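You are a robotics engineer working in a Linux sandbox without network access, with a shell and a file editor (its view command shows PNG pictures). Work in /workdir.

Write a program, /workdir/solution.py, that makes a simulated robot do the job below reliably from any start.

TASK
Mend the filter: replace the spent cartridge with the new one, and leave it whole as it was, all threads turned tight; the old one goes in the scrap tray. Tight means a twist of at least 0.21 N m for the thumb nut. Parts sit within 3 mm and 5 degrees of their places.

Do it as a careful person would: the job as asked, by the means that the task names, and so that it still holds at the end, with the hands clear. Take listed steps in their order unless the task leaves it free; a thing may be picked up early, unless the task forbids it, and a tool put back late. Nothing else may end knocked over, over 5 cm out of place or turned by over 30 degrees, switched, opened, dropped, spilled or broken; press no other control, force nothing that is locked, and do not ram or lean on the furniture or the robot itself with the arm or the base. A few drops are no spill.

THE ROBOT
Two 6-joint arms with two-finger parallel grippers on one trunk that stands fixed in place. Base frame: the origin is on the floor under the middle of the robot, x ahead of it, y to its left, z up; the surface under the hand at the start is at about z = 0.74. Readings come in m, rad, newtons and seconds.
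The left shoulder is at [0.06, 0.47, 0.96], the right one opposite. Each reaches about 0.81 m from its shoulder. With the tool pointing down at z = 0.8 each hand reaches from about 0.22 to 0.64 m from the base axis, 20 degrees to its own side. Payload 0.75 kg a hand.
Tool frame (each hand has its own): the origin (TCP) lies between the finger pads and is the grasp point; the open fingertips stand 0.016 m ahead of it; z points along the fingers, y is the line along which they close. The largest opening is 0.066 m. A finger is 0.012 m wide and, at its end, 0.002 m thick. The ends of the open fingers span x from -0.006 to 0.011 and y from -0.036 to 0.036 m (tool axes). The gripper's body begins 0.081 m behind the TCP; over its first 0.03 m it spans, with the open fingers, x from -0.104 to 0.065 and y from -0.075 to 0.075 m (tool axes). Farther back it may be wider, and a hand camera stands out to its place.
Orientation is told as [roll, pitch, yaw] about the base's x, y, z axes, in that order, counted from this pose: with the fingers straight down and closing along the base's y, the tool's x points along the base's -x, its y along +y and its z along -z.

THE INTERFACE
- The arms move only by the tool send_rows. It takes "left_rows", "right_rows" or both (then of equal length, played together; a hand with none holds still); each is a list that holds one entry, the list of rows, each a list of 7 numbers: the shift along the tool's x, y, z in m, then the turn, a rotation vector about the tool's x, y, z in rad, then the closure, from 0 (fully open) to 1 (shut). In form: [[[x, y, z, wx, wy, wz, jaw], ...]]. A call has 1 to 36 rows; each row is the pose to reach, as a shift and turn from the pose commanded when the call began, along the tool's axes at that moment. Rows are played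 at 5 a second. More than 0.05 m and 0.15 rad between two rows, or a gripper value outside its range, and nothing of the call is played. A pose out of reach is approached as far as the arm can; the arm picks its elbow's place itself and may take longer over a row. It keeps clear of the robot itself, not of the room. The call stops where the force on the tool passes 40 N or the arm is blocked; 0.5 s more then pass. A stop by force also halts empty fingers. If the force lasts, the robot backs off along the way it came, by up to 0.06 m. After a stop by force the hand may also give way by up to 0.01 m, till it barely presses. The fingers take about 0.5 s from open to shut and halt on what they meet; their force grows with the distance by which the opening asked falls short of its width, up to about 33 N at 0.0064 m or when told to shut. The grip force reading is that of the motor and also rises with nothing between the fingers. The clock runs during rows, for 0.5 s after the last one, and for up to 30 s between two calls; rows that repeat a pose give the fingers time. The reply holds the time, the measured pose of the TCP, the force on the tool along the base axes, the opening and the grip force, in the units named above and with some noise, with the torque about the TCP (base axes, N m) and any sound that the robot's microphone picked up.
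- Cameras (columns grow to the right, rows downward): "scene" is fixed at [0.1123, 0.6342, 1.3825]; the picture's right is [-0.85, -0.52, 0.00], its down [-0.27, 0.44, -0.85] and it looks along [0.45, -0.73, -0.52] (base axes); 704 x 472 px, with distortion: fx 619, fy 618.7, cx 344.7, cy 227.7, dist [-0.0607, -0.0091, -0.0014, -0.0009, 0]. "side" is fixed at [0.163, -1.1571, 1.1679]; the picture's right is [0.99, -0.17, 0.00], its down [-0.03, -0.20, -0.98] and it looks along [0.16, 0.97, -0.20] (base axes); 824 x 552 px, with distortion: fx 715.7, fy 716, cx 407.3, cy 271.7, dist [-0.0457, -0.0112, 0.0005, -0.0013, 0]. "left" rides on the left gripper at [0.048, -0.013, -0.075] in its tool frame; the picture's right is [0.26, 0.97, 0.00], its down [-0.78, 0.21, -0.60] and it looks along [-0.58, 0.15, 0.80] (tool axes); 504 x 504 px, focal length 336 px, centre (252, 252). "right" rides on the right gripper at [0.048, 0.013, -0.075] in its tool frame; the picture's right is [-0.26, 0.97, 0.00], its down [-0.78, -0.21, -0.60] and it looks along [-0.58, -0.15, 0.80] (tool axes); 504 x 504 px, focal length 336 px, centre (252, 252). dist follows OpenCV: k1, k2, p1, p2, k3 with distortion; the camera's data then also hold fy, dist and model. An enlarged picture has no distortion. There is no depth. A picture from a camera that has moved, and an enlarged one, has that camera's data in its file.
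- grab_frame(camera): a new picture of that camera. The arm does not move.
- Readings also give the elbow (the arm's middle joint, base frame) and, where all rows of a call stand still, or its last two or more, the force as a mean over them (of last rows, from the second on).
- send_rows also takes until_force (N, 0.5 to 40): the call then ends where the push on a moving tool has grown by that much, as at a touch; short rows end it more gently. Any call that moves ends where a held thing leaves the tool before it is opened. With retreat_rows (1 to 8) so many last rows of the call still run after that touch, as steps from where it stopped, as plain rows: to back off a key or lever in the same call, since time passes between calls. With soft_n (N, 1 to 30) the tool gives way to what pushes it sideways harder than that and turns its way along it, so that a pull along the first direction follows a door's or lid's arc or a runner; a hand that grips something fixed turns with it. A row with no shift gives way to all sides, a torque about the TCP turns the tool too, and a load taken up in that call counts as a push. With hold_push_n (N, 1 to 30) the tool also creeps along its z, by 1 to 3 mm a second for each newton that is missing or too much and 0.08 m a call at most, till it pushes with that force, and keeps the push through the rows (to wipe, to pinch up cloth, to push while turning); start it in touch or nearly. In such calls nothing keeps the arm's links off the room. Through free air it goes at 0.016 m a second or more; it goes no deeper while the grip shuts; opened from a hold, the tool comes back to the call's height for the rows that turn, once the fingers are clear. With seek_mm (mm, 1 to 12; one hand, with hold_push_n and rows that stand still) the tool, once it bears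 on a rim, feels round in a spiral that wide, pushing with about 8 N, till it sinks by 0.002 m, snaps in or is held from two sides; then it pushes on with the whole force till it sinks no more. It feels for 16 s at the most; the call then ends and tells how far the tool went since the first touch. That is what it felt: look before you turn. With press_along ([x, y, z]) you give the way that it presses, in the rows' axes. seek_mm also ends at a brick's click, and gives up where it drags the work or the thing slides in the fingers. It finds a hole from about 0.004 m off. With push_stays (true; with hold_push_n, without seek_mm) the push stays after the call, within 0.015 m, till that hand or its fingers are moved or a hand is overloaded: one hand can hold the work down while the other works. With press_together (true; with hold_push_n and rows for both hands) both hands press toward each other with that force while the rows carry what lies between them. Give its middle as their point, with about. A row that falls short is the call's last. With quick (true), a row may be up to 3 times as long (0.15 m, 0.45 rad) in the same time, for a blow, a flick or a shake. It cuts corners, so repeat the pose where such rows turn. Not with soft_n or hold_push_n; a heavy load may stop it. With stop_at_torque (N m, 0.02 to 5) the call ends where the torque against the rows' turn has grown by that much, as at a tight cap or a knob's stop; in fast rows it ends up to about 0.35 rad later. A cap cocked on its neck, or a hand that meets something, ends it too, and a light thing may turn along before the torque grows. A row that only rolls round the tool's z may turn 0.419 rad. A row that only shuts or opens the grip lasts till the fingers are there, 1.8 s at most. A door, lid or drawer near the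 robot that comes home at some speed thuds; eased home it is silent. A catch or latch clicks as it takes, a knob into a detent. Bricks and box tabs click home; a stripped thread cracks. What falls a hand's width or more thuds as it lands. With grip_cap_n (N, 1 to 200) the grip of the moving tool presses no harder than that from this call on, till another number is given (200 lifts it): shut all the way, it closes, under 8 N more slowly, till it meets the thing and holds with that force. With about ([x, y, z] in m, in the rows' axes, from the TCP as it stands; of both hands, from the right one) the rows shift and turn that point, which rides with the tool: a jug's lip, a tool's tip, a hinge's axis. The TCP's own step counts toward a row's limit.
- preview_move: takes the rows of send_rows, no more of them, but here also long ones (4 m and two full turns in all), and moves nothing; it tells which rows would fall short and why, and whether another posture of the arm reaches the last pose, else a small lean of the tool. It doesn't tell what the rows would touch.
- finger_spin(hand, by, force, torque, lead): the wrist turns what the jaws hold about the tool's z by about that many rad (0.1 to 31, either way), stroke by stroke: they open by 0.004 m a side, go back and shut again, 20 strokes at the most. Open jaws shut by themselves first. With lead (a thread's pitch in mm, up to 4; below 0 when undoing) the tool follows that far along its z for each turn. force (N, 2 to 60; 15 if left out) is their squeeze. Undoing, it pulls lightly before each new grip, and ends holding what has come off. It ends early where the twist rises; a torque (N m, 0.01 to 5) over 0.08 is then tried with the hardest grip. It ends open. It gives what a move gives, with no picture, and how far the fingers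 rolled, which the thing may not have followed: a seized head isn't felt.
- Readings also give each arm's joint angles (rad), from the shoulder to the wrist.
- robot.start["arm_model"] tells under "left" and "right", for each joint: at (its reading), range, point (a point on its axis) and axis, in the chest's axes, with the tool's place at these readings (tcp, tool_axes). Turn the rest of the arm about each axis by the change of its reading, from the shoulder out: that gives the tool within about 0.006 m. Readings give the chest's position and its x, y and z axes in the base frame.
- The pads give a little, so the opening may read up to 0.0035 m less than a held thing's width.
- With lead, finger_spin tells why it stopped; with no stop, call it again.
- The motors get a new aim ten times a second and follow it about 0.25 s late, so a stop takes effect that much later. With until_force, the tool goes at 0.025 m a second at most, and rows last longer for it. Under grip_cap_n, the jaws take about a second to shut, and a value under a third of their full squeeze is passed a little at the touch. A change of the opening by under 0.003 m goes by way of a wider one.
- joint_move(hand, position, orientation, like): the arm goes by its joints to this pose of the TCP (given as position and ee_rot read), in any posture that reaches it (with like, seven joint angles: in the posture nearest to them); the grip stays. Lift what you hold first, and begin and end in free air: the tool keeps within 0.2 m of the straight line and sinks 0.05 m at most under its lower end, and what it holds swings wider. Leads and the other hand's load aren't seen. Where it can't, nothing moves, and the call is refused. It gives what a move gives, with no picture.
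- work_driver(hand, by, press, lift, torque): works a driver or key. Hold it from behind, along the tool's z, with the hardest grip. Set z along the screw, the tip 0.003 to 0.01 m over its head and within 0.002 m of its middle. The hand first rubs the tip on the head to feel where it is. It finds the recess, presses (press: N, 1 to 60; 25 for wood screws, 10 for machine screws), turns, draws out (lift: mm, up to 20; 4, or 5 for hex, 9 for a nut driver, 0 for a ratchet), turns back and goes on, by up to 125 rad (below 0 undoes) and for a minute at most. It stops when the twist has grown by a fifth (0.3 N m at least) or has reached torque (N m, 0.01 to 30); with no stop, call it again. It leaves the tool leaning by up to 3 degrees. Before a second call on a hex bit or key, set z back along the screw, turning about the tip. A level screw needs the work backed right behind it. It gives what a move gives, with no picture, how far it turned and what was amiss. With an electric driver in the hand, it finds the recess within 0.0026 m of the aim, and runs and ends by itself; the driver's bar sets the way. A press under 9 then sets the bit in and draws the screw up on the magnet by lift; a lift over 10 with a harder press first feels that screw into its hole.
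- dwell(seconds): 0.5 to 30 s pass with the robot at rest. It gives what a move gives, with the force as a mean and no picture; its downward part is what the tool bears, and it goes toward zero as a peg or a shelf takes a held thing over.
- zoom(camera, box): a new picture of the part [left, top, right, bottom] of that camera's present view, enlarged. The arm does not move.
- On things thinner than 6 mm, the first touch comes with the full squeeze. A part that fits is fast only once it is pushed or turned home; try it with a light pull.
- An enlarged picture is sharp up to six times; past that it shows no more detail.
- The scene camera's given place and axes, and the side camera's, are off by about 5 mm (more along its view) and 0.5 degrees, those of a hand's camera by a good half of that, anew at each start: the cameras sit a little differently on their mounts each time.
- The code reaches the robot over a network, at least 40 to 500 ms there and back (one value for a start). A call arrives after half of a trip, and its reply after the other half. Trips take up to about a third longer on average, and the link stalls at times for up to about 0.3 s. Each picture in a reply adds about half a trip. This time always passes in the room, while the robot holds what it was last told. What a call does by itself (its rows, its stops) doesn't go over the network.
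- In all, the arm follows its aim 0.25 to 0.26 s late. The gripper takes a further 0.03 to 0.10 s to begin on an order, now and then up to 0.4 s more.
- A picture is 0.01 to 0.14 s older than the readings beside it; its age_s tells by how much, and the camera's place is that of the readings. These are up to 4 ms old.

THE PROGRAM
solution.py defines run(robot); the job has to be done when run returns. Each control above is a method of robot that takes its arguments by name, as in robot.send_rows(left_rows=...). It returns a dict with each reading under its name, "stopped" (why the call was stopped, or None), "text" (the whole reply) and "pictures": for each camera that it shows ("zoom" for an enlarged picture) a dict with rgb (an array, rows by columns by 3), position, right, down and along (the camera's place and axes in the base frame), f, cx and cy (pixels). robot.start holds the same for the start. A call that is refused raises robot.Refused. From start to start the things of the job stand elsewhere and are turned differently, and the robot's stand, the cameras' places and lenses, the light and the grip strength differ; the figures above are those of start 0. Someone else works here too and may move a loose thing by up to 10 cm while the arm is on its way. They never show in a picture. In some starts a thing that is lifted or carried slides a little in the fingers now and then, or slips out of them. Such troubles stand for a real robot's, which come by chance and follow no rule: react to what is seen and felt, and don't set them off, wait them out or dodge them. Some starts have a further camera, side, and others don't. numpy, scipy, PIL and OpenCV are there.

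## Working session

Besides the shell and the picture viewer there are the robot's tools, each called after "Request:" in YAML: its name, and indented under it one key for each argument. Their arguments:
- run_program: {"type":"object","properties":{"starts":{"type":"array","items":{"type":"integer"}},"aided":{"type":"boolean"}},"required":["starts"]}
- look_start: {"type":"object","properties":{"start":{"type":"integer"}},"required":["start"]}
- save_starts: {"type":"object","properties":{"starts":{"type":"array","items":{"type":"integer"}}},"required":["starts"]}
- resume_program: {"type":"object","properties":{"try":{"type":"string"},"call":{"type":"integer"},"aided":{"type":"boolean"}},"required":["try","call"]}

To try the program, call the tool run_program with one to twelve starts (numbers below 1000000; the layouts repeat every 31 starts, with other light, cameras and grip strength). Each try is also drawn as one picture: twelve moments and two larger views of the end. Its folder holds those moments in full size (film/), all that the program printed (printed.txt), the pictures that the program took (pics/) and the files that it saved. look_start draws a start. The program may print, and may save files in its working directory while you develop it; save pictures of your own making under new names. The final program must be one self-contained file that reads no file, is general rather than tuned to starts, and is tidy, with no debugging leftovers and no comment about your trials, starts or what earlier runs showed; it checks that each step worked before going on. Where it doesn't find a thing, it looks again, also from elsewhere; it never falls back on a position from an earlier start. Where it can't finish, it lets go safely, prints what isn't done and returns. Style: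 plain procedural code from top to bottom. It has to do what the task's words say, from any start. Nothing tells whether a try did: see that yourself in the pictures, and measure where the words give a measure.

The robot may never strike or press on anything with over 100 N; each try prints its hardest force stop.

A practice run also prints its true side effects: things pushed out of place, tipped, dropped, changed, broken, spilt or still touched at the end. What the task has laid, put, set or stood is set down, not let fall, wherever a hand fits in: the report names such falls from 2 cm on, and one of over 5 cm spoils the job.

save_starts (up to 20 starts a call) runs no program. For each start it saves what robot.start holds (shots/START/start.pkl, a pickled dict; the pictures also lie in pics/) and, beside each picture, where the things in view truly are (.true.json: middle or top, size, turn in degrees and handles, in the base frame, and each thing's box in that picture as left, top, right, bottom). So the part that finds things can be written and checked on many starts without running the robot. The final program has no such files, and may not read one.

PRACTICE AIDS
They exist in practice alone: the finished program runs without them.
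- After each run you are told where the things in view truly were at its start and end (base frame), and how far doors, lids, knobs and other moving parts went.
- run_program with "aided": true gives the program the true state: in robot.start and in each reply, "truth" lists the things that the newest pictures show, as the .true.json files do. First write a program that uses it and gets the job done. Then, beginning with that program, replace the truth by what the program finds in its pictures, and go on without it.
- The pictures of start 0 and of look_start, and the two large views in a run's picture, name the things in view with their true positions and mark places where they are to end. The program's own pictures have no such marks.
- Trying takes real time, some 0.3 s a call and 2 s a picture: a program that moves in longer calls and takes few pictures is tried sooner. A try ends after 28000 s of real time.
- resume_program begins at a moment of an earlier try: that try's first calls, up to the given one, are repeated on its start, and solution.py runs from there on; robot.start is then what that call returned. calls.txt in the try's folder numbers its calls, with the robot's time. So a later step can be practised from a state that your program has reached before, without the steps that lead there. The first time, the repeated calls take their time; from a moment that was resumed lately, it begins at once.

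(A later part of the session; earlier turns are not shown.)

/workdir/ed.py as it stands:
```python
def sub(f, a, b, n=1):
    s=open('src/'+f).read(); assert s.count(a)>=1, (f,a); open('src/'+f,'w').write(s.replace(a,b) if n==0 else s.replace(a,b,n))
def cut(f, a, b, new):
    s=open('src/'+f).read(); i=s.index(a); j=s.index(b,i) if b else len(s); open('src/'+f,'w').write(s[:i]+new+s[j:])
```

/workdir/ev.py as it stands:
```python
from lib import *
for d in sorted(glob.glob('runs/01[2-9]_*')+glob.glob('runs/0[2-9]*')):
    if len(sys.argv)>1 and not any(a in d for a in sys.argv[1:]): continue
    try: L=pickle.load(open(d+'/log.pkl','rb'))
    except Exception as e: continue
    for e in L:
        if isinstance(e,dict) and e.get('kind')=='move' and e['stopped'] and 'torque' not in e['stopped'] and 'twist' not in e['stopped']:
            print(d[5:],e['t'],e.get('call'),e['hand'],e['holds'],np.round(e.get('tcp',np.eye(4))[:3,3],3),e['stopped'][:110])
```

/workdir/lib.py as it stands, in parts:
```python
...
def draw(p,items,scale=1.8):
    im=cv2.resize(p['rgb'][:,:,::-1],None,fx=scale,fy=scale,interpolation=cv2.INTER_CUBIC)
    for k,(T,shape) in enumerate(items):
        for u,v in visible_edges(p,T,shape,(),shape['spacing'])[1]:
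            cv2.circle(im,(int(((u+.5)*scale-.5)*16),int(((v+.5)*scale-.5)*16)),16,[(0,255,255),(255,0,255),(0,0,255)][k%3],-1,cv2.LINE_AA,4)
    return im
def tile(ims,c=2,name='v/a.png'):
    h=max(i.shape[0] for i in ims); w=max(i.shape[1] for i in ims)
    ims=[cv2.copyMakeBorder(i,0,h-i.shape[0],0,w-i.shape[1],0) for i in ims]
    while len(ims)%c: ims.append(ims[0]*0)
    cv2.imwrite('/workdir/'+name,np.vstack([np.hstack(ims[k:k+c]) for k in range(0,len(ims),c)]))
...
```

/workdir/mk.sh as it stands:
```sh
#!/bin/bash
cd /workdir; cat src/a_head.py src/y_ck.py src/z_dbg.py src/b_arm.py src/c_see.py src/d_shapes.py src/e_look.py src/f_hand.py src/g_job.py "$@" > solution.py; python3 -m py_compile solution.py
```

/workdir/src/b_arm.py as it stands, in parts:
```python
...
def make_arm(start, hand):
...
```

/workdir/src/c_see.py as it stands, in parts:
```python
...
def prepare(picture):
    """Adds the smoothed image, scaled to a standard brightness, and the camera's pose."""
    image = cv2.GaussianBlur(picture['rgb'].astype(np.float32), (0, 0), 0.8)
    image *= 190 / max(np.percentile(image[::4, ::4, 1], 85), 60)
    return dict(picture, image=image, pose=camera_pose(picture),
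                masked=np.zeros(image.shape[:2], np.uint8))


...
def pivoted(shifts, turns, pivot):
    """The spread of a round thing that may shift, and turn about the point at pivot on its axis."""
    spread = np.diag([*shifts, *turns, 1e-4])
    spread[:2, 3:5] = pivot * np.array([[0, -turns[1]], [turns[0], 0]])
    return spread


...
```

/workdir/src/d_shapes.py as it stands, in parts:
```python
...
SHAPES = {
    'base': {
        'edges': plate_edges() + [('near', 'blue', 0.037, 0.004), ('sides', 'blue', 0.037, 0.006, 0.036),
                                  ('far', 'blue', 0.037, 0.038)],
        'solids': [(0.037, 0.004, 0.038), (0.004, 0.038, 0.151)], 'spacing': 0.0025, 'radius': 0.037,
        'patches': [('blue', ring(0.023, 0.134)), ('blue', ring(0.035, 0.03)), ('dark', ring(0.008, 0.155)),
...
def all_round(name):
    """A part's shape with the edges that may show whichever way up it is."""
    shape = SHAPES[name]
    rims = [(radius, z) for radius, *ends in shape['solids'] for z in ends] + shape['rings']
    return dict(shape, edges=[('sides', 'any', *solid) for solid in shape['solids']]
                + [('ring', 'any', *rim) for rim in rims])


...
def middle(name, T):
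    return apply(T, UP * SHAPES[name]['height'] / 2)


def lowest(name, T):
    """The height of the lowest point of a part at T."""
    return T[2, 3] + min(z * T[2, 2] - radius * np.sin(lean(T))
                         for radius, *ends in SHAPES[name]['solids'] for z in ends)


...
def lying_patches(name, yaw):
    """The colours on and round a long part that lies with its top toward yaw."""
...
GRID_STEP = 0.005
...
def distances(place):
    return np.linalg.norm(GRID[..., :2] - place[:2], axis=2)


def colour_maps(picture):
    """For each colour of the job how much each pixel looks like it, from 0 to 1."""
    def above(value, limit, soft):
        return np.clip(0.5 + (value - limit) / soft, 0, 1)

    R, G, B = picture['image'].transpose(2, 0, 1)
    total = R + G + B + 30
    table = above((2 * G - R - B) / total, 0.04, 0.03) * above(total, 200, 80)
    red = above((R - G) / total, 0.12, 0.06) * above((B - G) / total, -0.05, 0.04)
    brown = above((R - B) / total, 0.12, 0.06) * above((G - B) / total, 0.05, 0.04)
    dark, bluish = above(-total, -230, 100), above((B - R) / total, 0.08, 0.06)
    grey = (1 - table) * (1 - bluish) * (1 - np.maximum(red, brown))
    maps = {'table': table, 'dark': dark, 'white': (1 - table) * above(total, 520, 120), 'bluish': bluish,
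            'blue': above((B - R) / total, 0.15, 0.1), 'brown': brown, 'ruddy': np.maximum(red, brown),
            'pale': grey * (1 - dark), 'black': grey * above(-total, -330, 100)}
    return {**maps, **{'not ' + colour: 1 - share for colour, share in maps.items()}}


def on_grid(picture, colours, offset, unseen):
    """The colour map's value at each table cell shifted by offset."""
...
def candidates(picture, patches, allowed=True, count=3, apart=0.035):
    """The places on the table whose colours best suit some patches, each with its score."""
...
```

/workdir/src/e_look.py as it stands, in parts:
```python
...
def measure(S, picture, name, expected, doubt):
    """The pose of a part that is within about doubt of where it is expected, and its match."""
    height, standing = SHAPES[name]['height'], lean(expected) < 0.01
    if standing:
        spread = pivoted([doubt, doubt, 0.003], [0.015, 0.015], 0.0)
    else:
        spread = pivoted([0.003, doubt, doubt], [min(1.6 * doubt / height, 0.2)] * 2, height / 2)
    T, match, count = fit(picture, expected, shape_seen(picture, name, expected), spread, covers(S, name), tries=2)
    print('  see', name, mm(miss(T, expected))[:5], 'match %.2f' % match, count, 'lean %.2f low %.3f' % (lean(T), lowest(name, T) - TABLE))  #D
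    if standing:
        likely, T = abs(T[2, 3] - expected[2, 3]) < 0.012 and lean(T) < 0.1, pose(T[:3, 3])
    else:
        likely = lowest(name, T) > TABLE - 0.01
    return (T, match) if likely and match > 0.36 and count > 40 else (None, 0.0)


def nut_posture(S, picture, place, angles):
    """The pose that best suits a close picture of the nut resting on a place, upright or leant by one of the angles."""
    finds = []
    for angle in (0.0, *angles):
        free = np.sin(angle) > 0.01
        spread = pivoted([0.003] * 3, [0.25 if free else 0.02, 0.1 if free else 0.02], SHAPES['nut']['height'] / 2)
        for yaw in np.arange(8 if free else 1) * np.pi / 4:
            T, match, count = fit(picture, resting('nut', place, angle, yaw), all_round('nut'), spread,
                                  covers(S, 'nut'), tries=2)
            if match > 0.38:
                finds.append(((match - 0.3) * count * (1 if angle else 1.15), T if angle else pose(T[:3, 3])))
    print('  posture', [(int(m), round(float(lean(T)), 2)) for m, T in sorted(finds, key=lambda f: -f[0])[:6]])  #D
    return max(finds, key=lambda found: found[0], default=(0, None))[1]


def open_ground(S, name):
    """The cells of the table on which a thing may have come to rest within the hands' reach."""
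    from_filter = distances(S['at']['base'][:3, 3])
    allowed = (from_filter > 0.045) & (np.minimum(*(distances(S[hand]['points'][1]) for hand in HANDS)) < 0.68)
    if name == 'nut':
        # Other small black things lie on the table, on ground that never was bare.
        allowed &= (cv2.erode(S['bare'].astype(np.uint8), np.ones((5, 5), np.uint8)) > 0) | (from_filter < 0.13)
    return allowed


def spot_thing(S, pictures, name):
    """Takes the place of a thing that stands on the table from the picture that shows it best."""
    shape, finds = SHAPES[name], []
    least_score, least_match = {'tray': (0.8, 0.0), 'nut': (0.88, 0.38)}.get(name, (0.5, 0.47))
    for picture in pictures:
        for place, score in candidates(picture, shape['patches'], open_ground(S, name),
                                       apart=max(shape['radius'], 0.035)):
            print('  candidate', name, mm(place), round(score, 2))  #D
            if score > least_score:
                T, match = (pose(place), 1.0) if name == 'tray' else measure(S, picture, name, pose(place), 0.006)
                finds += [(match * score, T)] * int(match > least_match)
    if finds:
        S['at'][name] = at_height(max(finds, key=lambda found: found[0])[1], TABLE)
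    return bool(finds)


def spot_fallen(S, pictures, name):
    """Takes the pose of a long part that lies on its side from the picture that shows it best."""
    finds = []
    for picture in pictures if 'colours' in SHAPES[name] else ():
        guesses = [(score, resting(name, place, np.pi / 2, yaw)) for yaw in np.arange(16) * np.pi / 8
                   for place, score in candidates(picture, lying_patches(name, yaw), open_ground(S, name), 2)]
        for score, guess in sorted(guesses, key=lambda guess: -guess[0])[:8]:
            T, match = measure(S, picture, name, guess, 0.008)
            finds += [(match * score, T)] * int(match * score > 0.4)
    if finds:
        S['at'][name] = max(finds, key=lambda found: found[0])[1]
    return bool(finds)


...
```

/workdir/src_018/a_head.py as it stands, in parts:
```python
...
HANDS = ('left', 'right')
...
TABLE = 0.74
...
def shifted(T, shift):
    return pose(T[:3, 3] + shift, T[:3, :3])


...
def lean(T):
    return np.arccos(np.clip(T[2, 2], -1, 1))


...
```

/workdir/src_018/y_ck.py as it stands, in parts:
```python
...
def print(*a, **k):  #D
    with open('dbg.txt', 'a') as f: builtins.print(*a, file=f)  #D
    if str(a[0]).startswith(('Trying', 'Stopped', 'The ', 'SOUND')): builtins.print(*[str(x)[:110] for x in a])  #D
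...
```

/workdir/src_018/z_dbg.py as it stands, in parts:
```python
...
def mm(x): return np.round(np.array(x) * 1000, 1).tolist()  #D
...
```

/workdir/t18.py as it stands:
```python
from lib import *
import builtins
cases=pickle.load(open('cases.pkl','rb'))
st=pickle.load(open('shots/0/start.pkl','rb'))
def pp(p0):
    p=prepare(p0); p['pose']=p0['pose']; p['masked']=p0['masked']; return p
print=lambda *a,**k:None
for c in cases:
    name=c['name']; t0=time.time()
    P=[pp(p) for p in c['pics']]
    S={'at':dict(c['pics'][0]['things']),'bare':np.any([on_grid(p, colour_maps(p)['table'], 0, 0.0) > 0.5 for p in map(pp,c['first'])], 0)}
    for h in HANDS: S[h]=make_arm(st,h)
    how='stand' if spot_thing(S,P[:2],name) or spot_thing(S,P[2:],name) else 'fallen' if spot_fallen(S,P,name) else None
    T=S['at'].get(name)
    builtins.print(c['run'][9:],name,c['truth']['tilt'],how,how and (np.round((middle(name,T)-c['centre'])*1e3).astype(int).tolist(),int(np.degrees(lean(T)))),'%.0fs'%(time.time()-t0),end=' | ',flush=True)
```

```bash
cd /workdir; export OPENBLAS_NUM_THREADS=1; cat > t19.py <<'E'
from lib import *
cases=pickle.load(open('cases.pkl','rb'))
for c in cases:
    f=c['pics'][0]['things']['base'][:3,3]
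    print(c['run'][9:],c['name'],c['truth']['tilt'],np.round((c['centre']-f)*1e3).astype(int).tolist(),end=' | ')
E
python3 t19.py; echo; python3 ev.py 018 | cut -c1-170; for s in 1 2 4 21 27; do echo "== $s"; grep -h -E "Trying|SOUND|   truth" runs/01[2-8]_start$s/dbg.txt runs/01[2-8]_start$s/printed.txt 2>/dev/null | cut -c1-260 | head -4; done
```

```text
0 bell 0 [2, 127, 52] | 0 new 0 [-87, 95, 47] | 10 nut 0 [-3, 109, 10] | 10 bell 0 [-2, 178, 52] | 10 spent 90 [-149, -153, 23] | 10 new 0 [-69, 109, 47] | 13 nut 0 [-93, -52, 10] | 13 spent 63 [37, -312, 41] | 13 new 0 [-64, 182, 47] | 18 bell 90 [-118, 9, 29] | 18 spent 90 [-5, -254, 27] | 18 new 0 [-104, 130, 47] | 19 bell 90 [-17, -104, 29] | 19 spent 90 [-157, -75, 23] | 19 new 90 [-79, 2, 23] | 2 nut 90 [-1, 150, 15] | 2 bell 112 [1, 188, 45] | 23 nut 0 [-108, 59, 10] | 23 bell 90 [-146, -91, 29] | 23 spent 90 [-30, -261, 27] | 23 new 90 [70, 182, 23] | 3 nut 0 [-61, 100, 10] | 3 bell 0 [-46, 184, 52] | 3 spent 108 [-46, -256, 40] | 3 new 90 [112, 55, 23] | 5 nut 180 [-127, -60, 10] | 5 bell 90 [-161, 103, 29] | 5 spent 90 [-10, -208, 27] | 5 new 0 [11, 170, 47] | 8 bell 90 [-83, 96, 29] | 8 spent 75 [-3, -239, 38] | 8 new 0 [-139, 86, 47] | 9 bell 0 [-86, 63, 52] | 9 spent 90 [-20, -253, 27] | 9 new 90 [-32, 199, 23] | 
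018_start1 142.4 78 right nut [ 0.434 -0.022  0.928] stopped in row 7 (right hand): the held thing left the tool; the commanded pose is now the measured one
018_start1 198.8 116 right None [0.353 0.273 0.944] a pose was out of reach
018_start1 223.0 129 right None [0.352 0.273 0.945] a pose was out of reach
018_start1 246.9 142 right None [0.354 0.273 0.946] a pose was out of reach
018_start1 271.4 155 right None [0.352 0.273 0.949] a pose was out of reach
018_start1 295.4 168 right None [0.353 0.273 0.946] a pose was out of reach
018_start21 259.0 141 left new [0.376 0.073 0.985] stopped in row 15 (left hand): the held thing left the tool; the commanded pose is now the measured one
018_start27 247.8 126 right spent [0.423 0.009 0.933] stopped in row 9 (right hand): the held thing left the tool; the commanded pose is now the measured one
018_start29 145.7 76 right None [ 0.418 -0.037  0.903] stopped in row 6 (right hand): the held thing left the tool; the commanded pose is now the measured one
018_start4 283.5 169 left bell [0.409 0.225 0.941] stopped in row 9 (left hand): the held thing left the tool; the commanded pose is now the measured one
== 1
Trying again: the place for the spent cartridge has changed
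   truth [('new cartridge', [0.356, 0.128, 0.787], 0), ('filter bell', [0.302, -0.089, 0.792], 0), ('thumb nut', [0.289, -0.311, 0.75], 0), ('spent cartridge', [0.43, -0.246, 0.95], 0), ('scrap tray', [0.423, -0.245, 0.754], 0)]
Trying again: the place for the spent cartridge has changed
   truth [('new cartridge', [0.356, 0.128, 0.787], 0), ('filter bell', [0.302, -0.089, 0.792], 0), ('thumb nut', [0.289, -0.311, 0.75], 0), ('spent cartridge', [0.429, -0.245, 0.95], 1), ('scrap tray', [0.423, -0.245, 0.754], 0)]
== 2
Trying again: stopped in row 10 (right hand): the held thing left the tool; the commanded pose is now the measured one
   truth [('new cartridge', [0.303, 0.061, 0.787], 0), ('filter bell', [0.448, 0.239, 0.792], 0), ('thumb nut', [0.352, 0.276, 0.75], 0), ('spent cartridge', [0.433, 0.07, 0.817], 0), ('scrap tray', [0.423, -0.145, 0.754], 0)]
   truth [('new cartridge', [0.303, 0.061, 0.787], 0), ('filter bell', [0.448, 0.239, 0.792], 0), ('thumb nut', [0.352, 0.276, 0.75], 0), ('spent cartridge', [0.433, 0.07, 0.817], 0), ('scrap tray', [0.423, -0.145, 0.754], 0)]
Trying again: the filter bell is not where it was
== 4
Trying again: stopped in row 10 (left hand): the held thing left the tool; the commanded pose is now the measured one
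   truth [('new cartridge', [0.478, 0.342, 0.787], 0), ('filter bell', [0.273, 0.413, 0.029], 90), ('thumb nut', [0.35, 0.244, 0.75], 0), ('spent cartridge', [0.483, 0.07, 0.817], 0), ('scrap tray', [0.473, -0.145, 0.754], 0)]
   truth [('new cartridge', [0.478, 0.342, 0.787], 0), ('filter bell', [0.272, 0.413, 0.029], 90), ('thumb nut', [0.35, 0.244, 0.75], 0), ('spent cartridge', [0.483, 0.07, 0.817], 0), ('scrap tray', [0.473, -0.145, 0.754], 0)]
Trying again: stopped in row 9 (left hand): the held thing left the tool; the commanded pose is now the measured one
== 21
SOUND thud 259.0
Trying again: stopped in row 15 (left hand): the held thing left the tool; the commanded pose is now the measured one
   truth [('new cartridge', [0.286, -0.024, 0.763], 90), ('filter bell', [0.324, 0.178, 0.792], 0), ('thumb nut', [0.43, 0.274, 0.75], 0), ('spent cartridge', [0.435, -0.095, 0.791], 0), ('scrap tray', [0.423, -0.095, 0.754], 0)]
SOUND thud 259.0
== 27
Trying again: stopped in row 9 (right hand): the held thing left the tool; the commanded pose is now the measured one
   truth [('new cartridge', [0.286, 0.105, 0.787], 0), ('filter bell', [0.423, 0.266, 0.792], 0), ('thumb nut', [0.43, 0.186, 0.75], 0), ('spent cartridge', [0.433, 0.02, 0.817], 0), ('scrap tray', [0.423, -0.195, 0.754], 0)]
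Trying again: the thumb nut is not where it was
   truth [('new cartridge', [0.433, 0.019, 0.817], 0), ('filter bell', [0.434, 0.019, 0.822], 0), ('thumb nut', [0.372, 0.167, 0.75], 0), ('spent cartridge', [0.44, -0.212, 0.791], 0), ('scrap tray', [0.423, -0.195, 0.754], 0)]
```

```bash
cd /workdir; export OPENBLAS_NUM_THREADS=1; python3 - <<'E'
import json,glob
th={t['name']:t for f in glob.glob('shots/13/pics/*.true.json') for t in json.load(open(f))['things']}
for n,t in th.items(): print(n,t.get('centre') or t.get('top'),t.get('size'),t.get('yaw'))
E
cat > t20.py <<'E'
from lib import *
cases=pickle.load(open('cases.pkl','rb'))
def pp(p0):
    p=prepare(p0); p['pose']=p0['pose']; p['masked']=p0['masked']; return p
ims=[]
for c in cases:
    if (c['run'][9:],c['name']) in (('13','spent'),('9','new'),('8','spent')):
        bare=np.any([on_grid(p, colour_maps(p)['table'], 0, 0.0) > 0.5 for p in map(pp,c['first'])], 0)
        im=cv2.cvtColor((bare*200).astype(np.uint8),cv2.COLOR_GRAY2BGR)[::-1,::-1]
        ims+=[cv2.resize(im,(504,269),interpolation=cv2.INTER_NEAREST)]+[cv2.resize(p['rgb'][:,:,::-1],(400,400)) for p in c['pics'][:2]]
tile(ims,3)
E
python3 t20.py
```

```text
new cartridge [0.367, 0.301, 0.787] [0.046, 0.046, 0.094] 40.0
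filter bell [0.433, 0.12, 0.822] [0.058, 0.058, 0.104] -90.0
thumb nut [0.433, 0.12, 0.884] [0.032, 0.032, 0.021] -90.0
spent cartridge [0.433, 0.12, 0.817] [0.046, 0.046, 0.094] -90.0
scrap [0.423, -0.095, 0.744] [0.144, 0.114] -90.0
scrap tray [0.423, -0.095, 0.754] [0.15, 0.12, 0.028] -90.0
```

View /workdir/v/a.png

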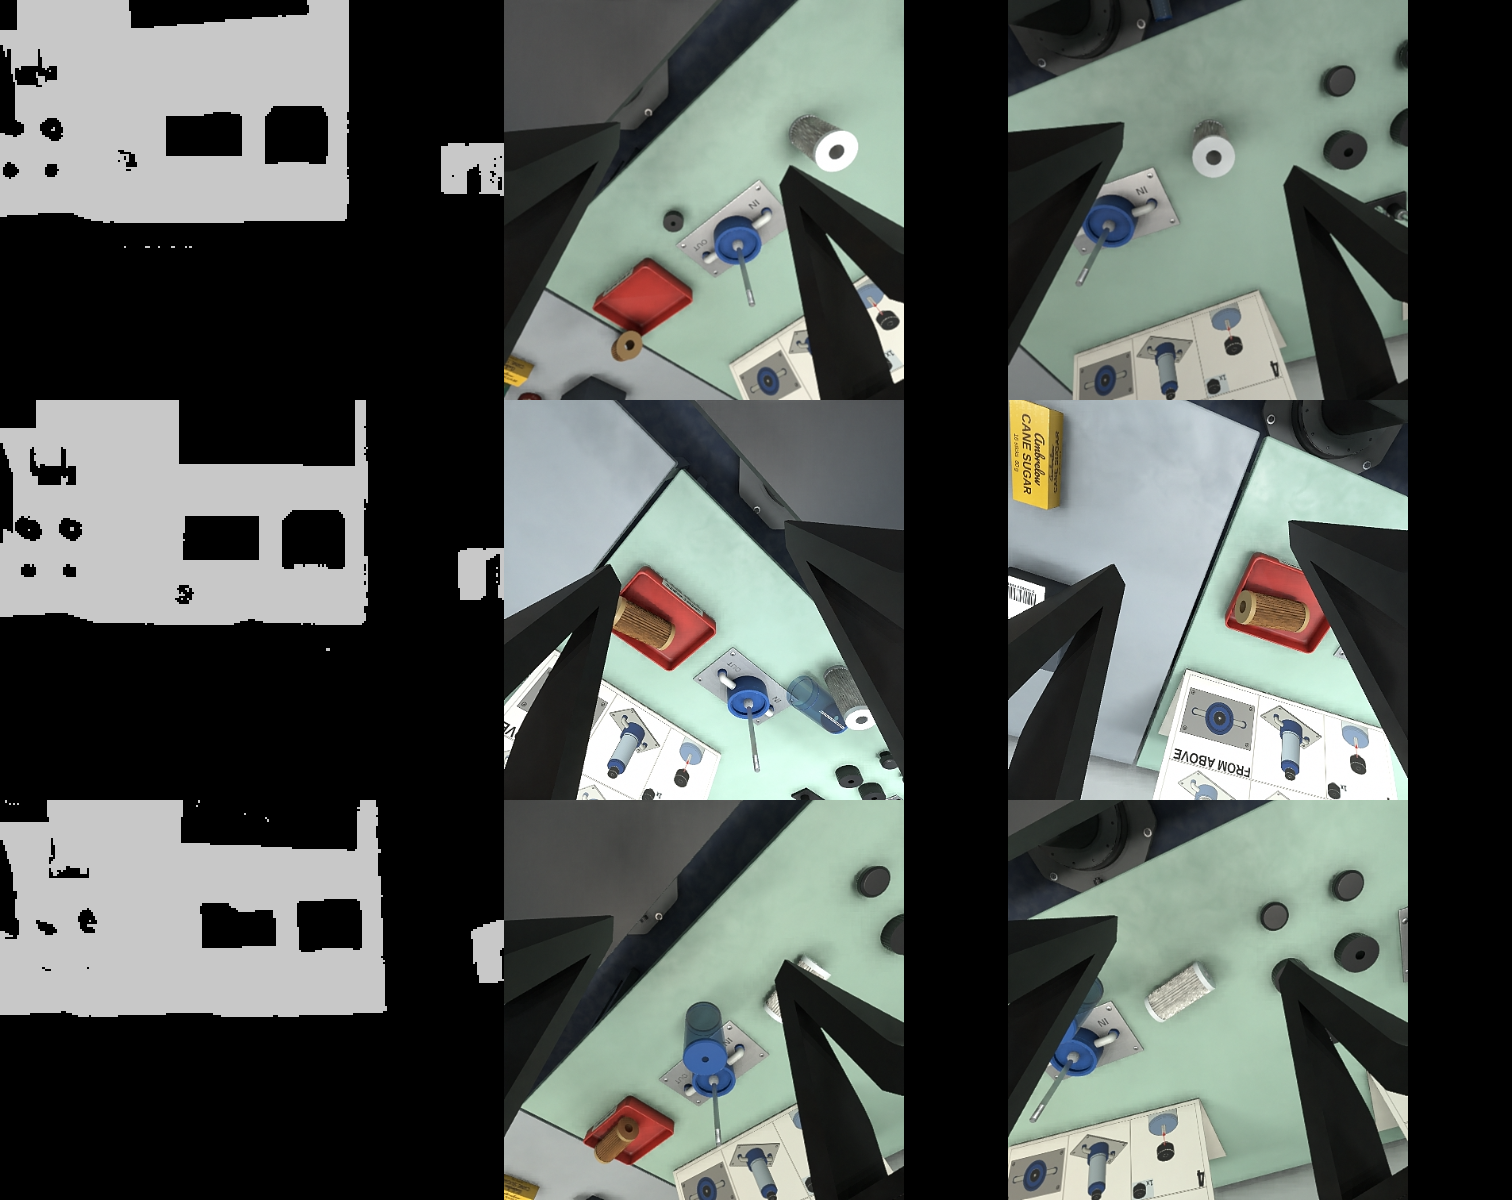

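```bash
cd /workdir; export OPENBLAS_NUM_THREADS=1; cat > e1.py <<'E'
from ed import *
sub('e_look.py','''        spread = pivoted([0.003, doubt, doubt], [min(1.6 * doubt / height, 0.2)] * 2, height / 2)''',
'''        spread = pivoted([0.8 * doubt, doubt, doubt], [min(1.8 * doubt / height, 0.2)] * 2, height / 2)''')
sub('e_look.py','likely = lowest(name, T) > TABLE - 0.01','likely = lowest(name, T) > TABLE - 3 * doubt - 0.004')
cut('e_look.py','def open_ground','def spot_thing','''def open_ground(S, name):
    """The cells of the table on which a thing may have come to rest within the hands' reach."""
    labels = cv2.connectedComponents(S['bare'].astype(np.uint8))[1]
    table = labels == np.bincount(labels[S['bare']], minlength=1).argmax()
    from_filter = distances(S['at']['base'][:3, 3])
    allowed = (depth_in(~table) < 0.08) & (from_filter > 0.045)
    if name == 'nut':
        # Other small black things lie on the table, on ground that never was bare.
        allowed &= (depth_in(table) > 0.012) | (from_filter < 0.13) | (distances(S['at']['tray'][:3, 3]) < 0.08)
    return allowed & (np.minimum(*(distances(S[hand]['points'][1]) for hand in HANDS)) < 0.68)


''')
sub('d_shapes.py','def colour_maps','''def depth_in(cells):
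    """For each cell how far it lies inside a set of cells."""
    return cv2.distanceTransform(cells.astype(np.uint8), cv2.DIST_L2, 5) * GRID_STEP


def colour_maps''')
sub('e_look.py','''            finds += [(match * score, T)] * int(match * score > 0.4)
''','''            if match * score > 0.4:
                sunk, ray = max(TABLE - lowest(name, T), 0), picture['pose'][:3, 3] - middle(name, T)
                finds.append((match * score - 4 * sunk, shifted(T, ray * sunk / ray[2])))
''')
E
python3 e1.py; sed -i 's/^print=lambda.*/import lib; lib.print=lambda *a,**k:None/' t18.py; time python3 t18.py
```

```text
0 bell 0 stand ([7, 8, 0], 0) 0s | 0 new 0 stand ([6, 6, 0], 0) 1s | 10 nut 0 stand ([2, 4, 0], 0) 0s | 10 bell 0 stand ([2, 4, 0], 0) 0s | 10 spent 90 fallen ([2, 2, 1], 89) 4s | 10 new 0 stand ([5, 1, 0], 0) 1s | 13 nut 0 stand ([0, -2, 0], 0) 0s | 13 spent 63 fallen ([2, -3, 2], 61) 4s | 13 new 0 stand ([0, -1, 0], 0) 1s | 18 bell 90 fallen ([11, -1, 7], 98) 4s | 18 spent 90 fallen ([1, -6, 1], 90) 5s | 18 new 0 stand ([4, -2, 0], 0) 1s | 19 bell 90 fallen ([0, -1, 1], 90) 4s | 19 spent 90 fallen ([0, -2, 0], 89) 4s | 19 new 90 fallen ([230, -162, 3], 92) 6s | 2 nut 90 stand ([-12, 2, -5], 0) 0s | 2 bell 112 fallen ([-1, 7, -1], 109) 4s | 23 nut 0 stand ([6, 3, 0], 0) 0s | 23 bell 90 fallen ([-1, 2, 1], 91) 4s | 23 spent 90 fallen ([-13, -5, -2], 89) 4s | 23 new 90 fallen ([-2, -4, 2], 91) 6s | 3 nut 0 stand ([0, -2, 0], 0) 0s | 3 bell 0 stand ([0, -2, 0], 0) 0s | 3 spent 108 fallen ([-1, -4, -2], 107) 4s | 3 new 90 fallen ([-4, -4, 1], 88) 5s | 5 nut 180 stand ([7, 3, 0], 0) 0s | 5 bell 90 fallen ([-1, -1, 2], 92) 4s | 5 spent 90 fallen ([21, -1, -3], 88) 4s | 5 new 0 stand ([-1, 7, 0], 0) 1s | 8 bell 90 fallen ([1, 1, 0], 90) 4s | 8 spent 75 fallen ([2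, -3, 0], 105) 4s | 8 new 0 stand ([0, 1, 0], 0) 1s | 9 bell 0 stand ([8, 7, 0], 0) 0s | 9 spent 90 fallen ([-1, 5, 1], 88) 4s | 9 new 90 fallen ([2, 6, 8], 80) 5s | 
real	1m32.007s
user	1m27.927s
sys	0m4.329s
```

```bash
cd /workdir; export OPENBLAS_NUM_THREADS=1; cat > e1.py <<'E'
from ed import *
cut('e_look.py','def open_ground','def spot_thing','''def open_ground(S, name):
    """The cells in reach on which a thing may rest: the table, the filter's plate and the tray."""
    labels = cv2.connectedComponents(S['bare'].astype(np.uint8))[1]
    table = labels == np.bincount(labels[S['bare']], minlength=1).argmax()
    # Other small black things lie on the table, so the nut is sought only where it has been bare.
    allowed = depth_in(table) > 0.012 if name == 'nut' else depth_in(~table) < SHAPES[name]['radius'] + 0.012
    for other in {'base', 'tray'} & set(S['at']):
        allowed |= distances(S['at'][other][:3, 3]) < 0.11
    span = np.minimum(*(distances(S[hand]['points'][1]) for hand in HANDS))
    return allowed & (distances(S['at']['base'][:3, 3]) > 0.045) & (span < 0.68)


''')
E
python3 e1.py; cat > t21.py <<'E'
from lib import *
import lib; lib.print=lambda *a,**k:None
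cases=pickle.load(open('cases.pkl','rb'))
st=pickle.load(open('shots/0/start.pkl','rb'))
def pp(p0):
    p=prepare(p0); p['pose']=p0['pose']; p['masked']=p0['masked']; return p
ims=[]
for c in cases:
    if (c['run'][9:],c['name']) not in (('19','new'),('5','spent')): continue
    name=c['name']; P=[pp(p) for p in c['pics']]
    S={'at':dict(c['pics'][0]['things']),'bare':np.any([on_grid(p, colour_maps(p)['table'], 0, 0.0) > 0.5 for p in map(pp,c['first'])], 0)}
    for h in HANDS: S[h]=make_arm(st,h)
    ok=spot_fallen(S,P,name); T=S['at'].get(name)
    print(ok, ok and (np.round((middle(name,T)-c['centre'])*1e3).astype(int).tolist(),int(np.degrees(lean(T)))))
    for p in P: ims.append(draw(p,[(T,all_round(name))] if ok else [],0.9))
tile(ims,4)
E
python3 t21.py
```

```text
True ([230, -162, 3], 92)
True ([21, -1, -3], 88)
```

View /workdir/v/a.png

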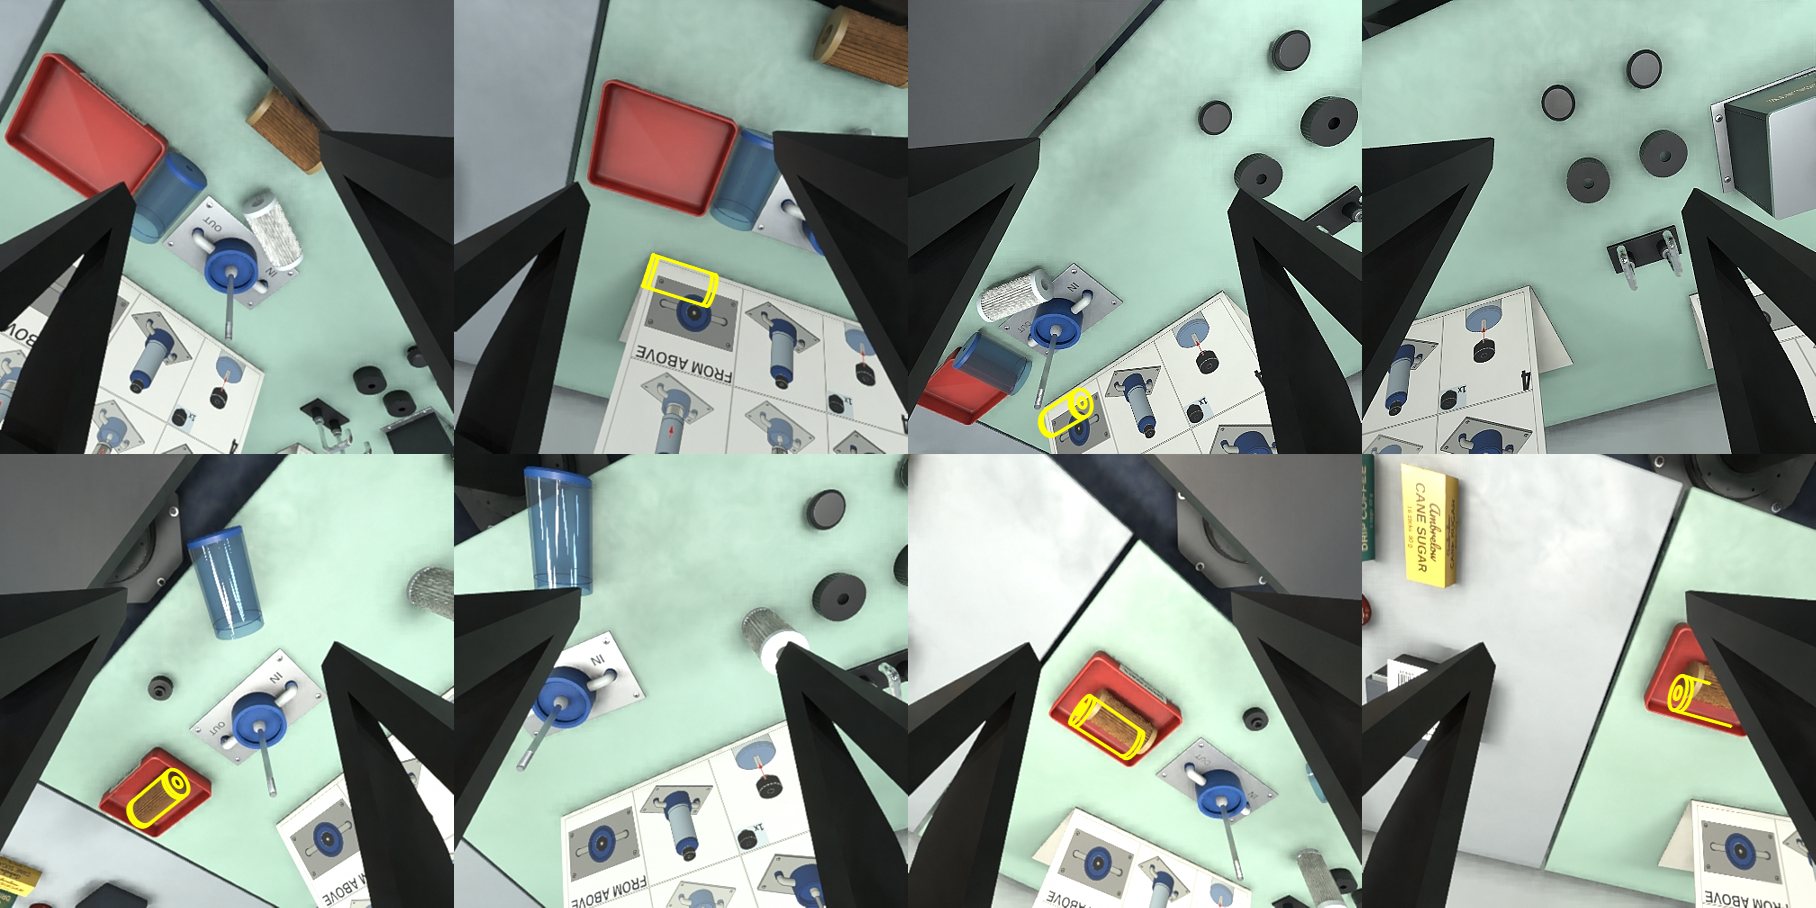

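```bash
cd /workdir; export OPENBLAS_NUM_THREADS=1; cat > e1.py <<'E'
from ed import *
cut('e_look.py','def open_ground','def spot_thing','''def open_ground(S, margin):
    """The cells in reach on which a thing may rest.

    They lie at the filter, in the tray, or by no more than a margin off the ground that has been seen bare.
    """
    labels = cv2.connectedComponents(S['bare'].astype(np.uint8))[1]
    table = labels == np.bincount(labels[S['bare']], minlength=1).argmax()
    allowed = depth_in(~table) - depth_in(table) < margin
    for other in {'base', 'tray'} & set(S['at']):
        allowed |= distances(S['at'][other][:3, 3]) < 0.11
    span = np.minimum(*(distances(S[hand]['points'][1]) for hand in HANDS))
    return allowed & (distances(S['at']['base'][:3, 3]) > 0.045) & (span < 0.68)


''')
cut('e_look.py','    least_score, least_match =','            print','''    least_score, least_match = {'tray': (0.8, 0.0), 'nut': (0.88, 0.38)}.get(name, (0.5, 0.47))
    # Other small black things lie on the table, so the nut is sought only where it has been bare.
    ground = open_ground(S, -0.012 if name == 'nut' else shape['radius'] + 0.012)
    for picture in pictures:
        for place, score in candidates(picture, shape['patches'], ground, apart=max(shape['radius'], 0.035)):
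''')
sub('e_look.py','''    finds = []
    for picture in pictures if''','''    ground, finds = open_ground(S, 0.008), []
    for picture in pictures if''')
sub('e_look.py','lying_patches(name, yaw), open_ground(S, name), 2)','lying_patches(name, yaw), ground, 2)')
sub('e_look.py','''    if finds:
        S['at'][name] = max(finds, key=lambda found: found[0])[1]
''','''    print('  fallen', [(round(m, 2), mm(middle(name, T))) for m, T in sorted(finds, key=lambda f: -f[0])[:3]]); S['finds'] = finds  #D
    if finds:
        S['at'][name] = max(finds, key=lambda found: found[0])[1]
''')
E
python3 e1.py; cat > t18.py <<'E'
from lib import *
import lib; lib.print=lambda *a,**k:None
cases=pickle.load(open('cases.pkl','rb'))
st=pickle.load(open('shots/0/start.pkl','rb'))
def pp(p0):
    p=prepare(p0); p['pose']=p0['pose']; p['masked']=p0['masked']; return p
for c in cases[int(sys.argv[1])::2]:
    name=c['name']; P=[pp(p) for p in c['pics']]
    S={'at':dict(c['pics'][0]['things']),'bare':np.any([on_grid(p, colour_maps(p)['table'], 0, 0.0) > 0.5 for p in map(pp,c['first'])], 0),'finds':[]}
    for h in HANDS: S[h]=make_arm(st,h)
    how='stand' if spot_thing(S,P[:2],name) or spot_thing(S,P[2:],name) else 'fallen' if spot_fallen(S,P,name) else None
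    T=S['at'].get(name)
    tr=[m for m,X in S['finds'] if np.linalg.norm(middle(name,X)-c['centre'])<0.03]; fa=[m for m,X in S['finds'] if np.linalg.norm(middle(name,X)-c['centre'])>=0.03]
    print(c['run'][9:],name,c['truth']['tilt'],how,how and int(np.linalg.norm(middle(name,T)-c['centre'])*1e3),*(['T%.2f F%.2f'%(max(tr,default=0),max(fa,default=0))] if how!='stand' else []),end=' | ',flush=True)
E
(python3 t18.py 0 > /tmp/a.txt & python3 t18.py 1 > /tmp/b.txt; wait); cat /tmp/a.txt /tmp/b.txt
```

```text
0 bell 0 stand 10 | 10 nut 0 stand 4 | 10 spent 90 fallen 3 T0.67 F0.00 | 13 nut 0 stand 1 | 13 new 0 stand 0 | 18 spent 90 fallen 5 T0.55 F0.00 | 19 bell 90 fallen 1 T0.42 F0.00 | 19 new 90 fallen 8 T0.37 F0.34 | 2 bell 112 fallen 7 T0.52 F0.00 | 23 bell 90 fallen 2 T0.55 F0.00 | 23 new 90 fallen 5 T0.61 F0.00 | 3 bell 0 stand 2 | 3 new 90 fallen 6 T0.60 F0.00 | 5 bell 90 fallen 2 T0.55 F0.00 | 5 new 0 stand 6 | 8 spent 75 fallen 3 T0.60 F0.00 | 9 bell 0 stand 10 | 9 new 90 fallen 10 T0.46 F0.00 | 0 new 0 stand 8 | 10 bell 0 stand 4 | 10 new 0 stand 5 | 13 spent 63 fallen 4 T0.53 F0.00 | 18 bell 90 fallen 13 T0.39 F0.00 | 18 new 0 stand 4 | 19 spent 90 fallen 2 T0.64 F0.00 | 2 nut 90 stand 13 | 23 nut 0 stand 6 | 23 spent 90 fallen 14 T0.52 F0.00 | 3 nut 0 stand 1 | 3 spent 108 fallen 4 T0.55 F0.41 | 5 nut 180 stand 7 | 5 spent 90 fallen 21 T0.50 F0.00 | 8 bell 90 fallen 1 T0.40 F0.00 | 8 new 0 stand 1 | 9 spent 90 fallen 5 T0.54 F0.00 | 
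```

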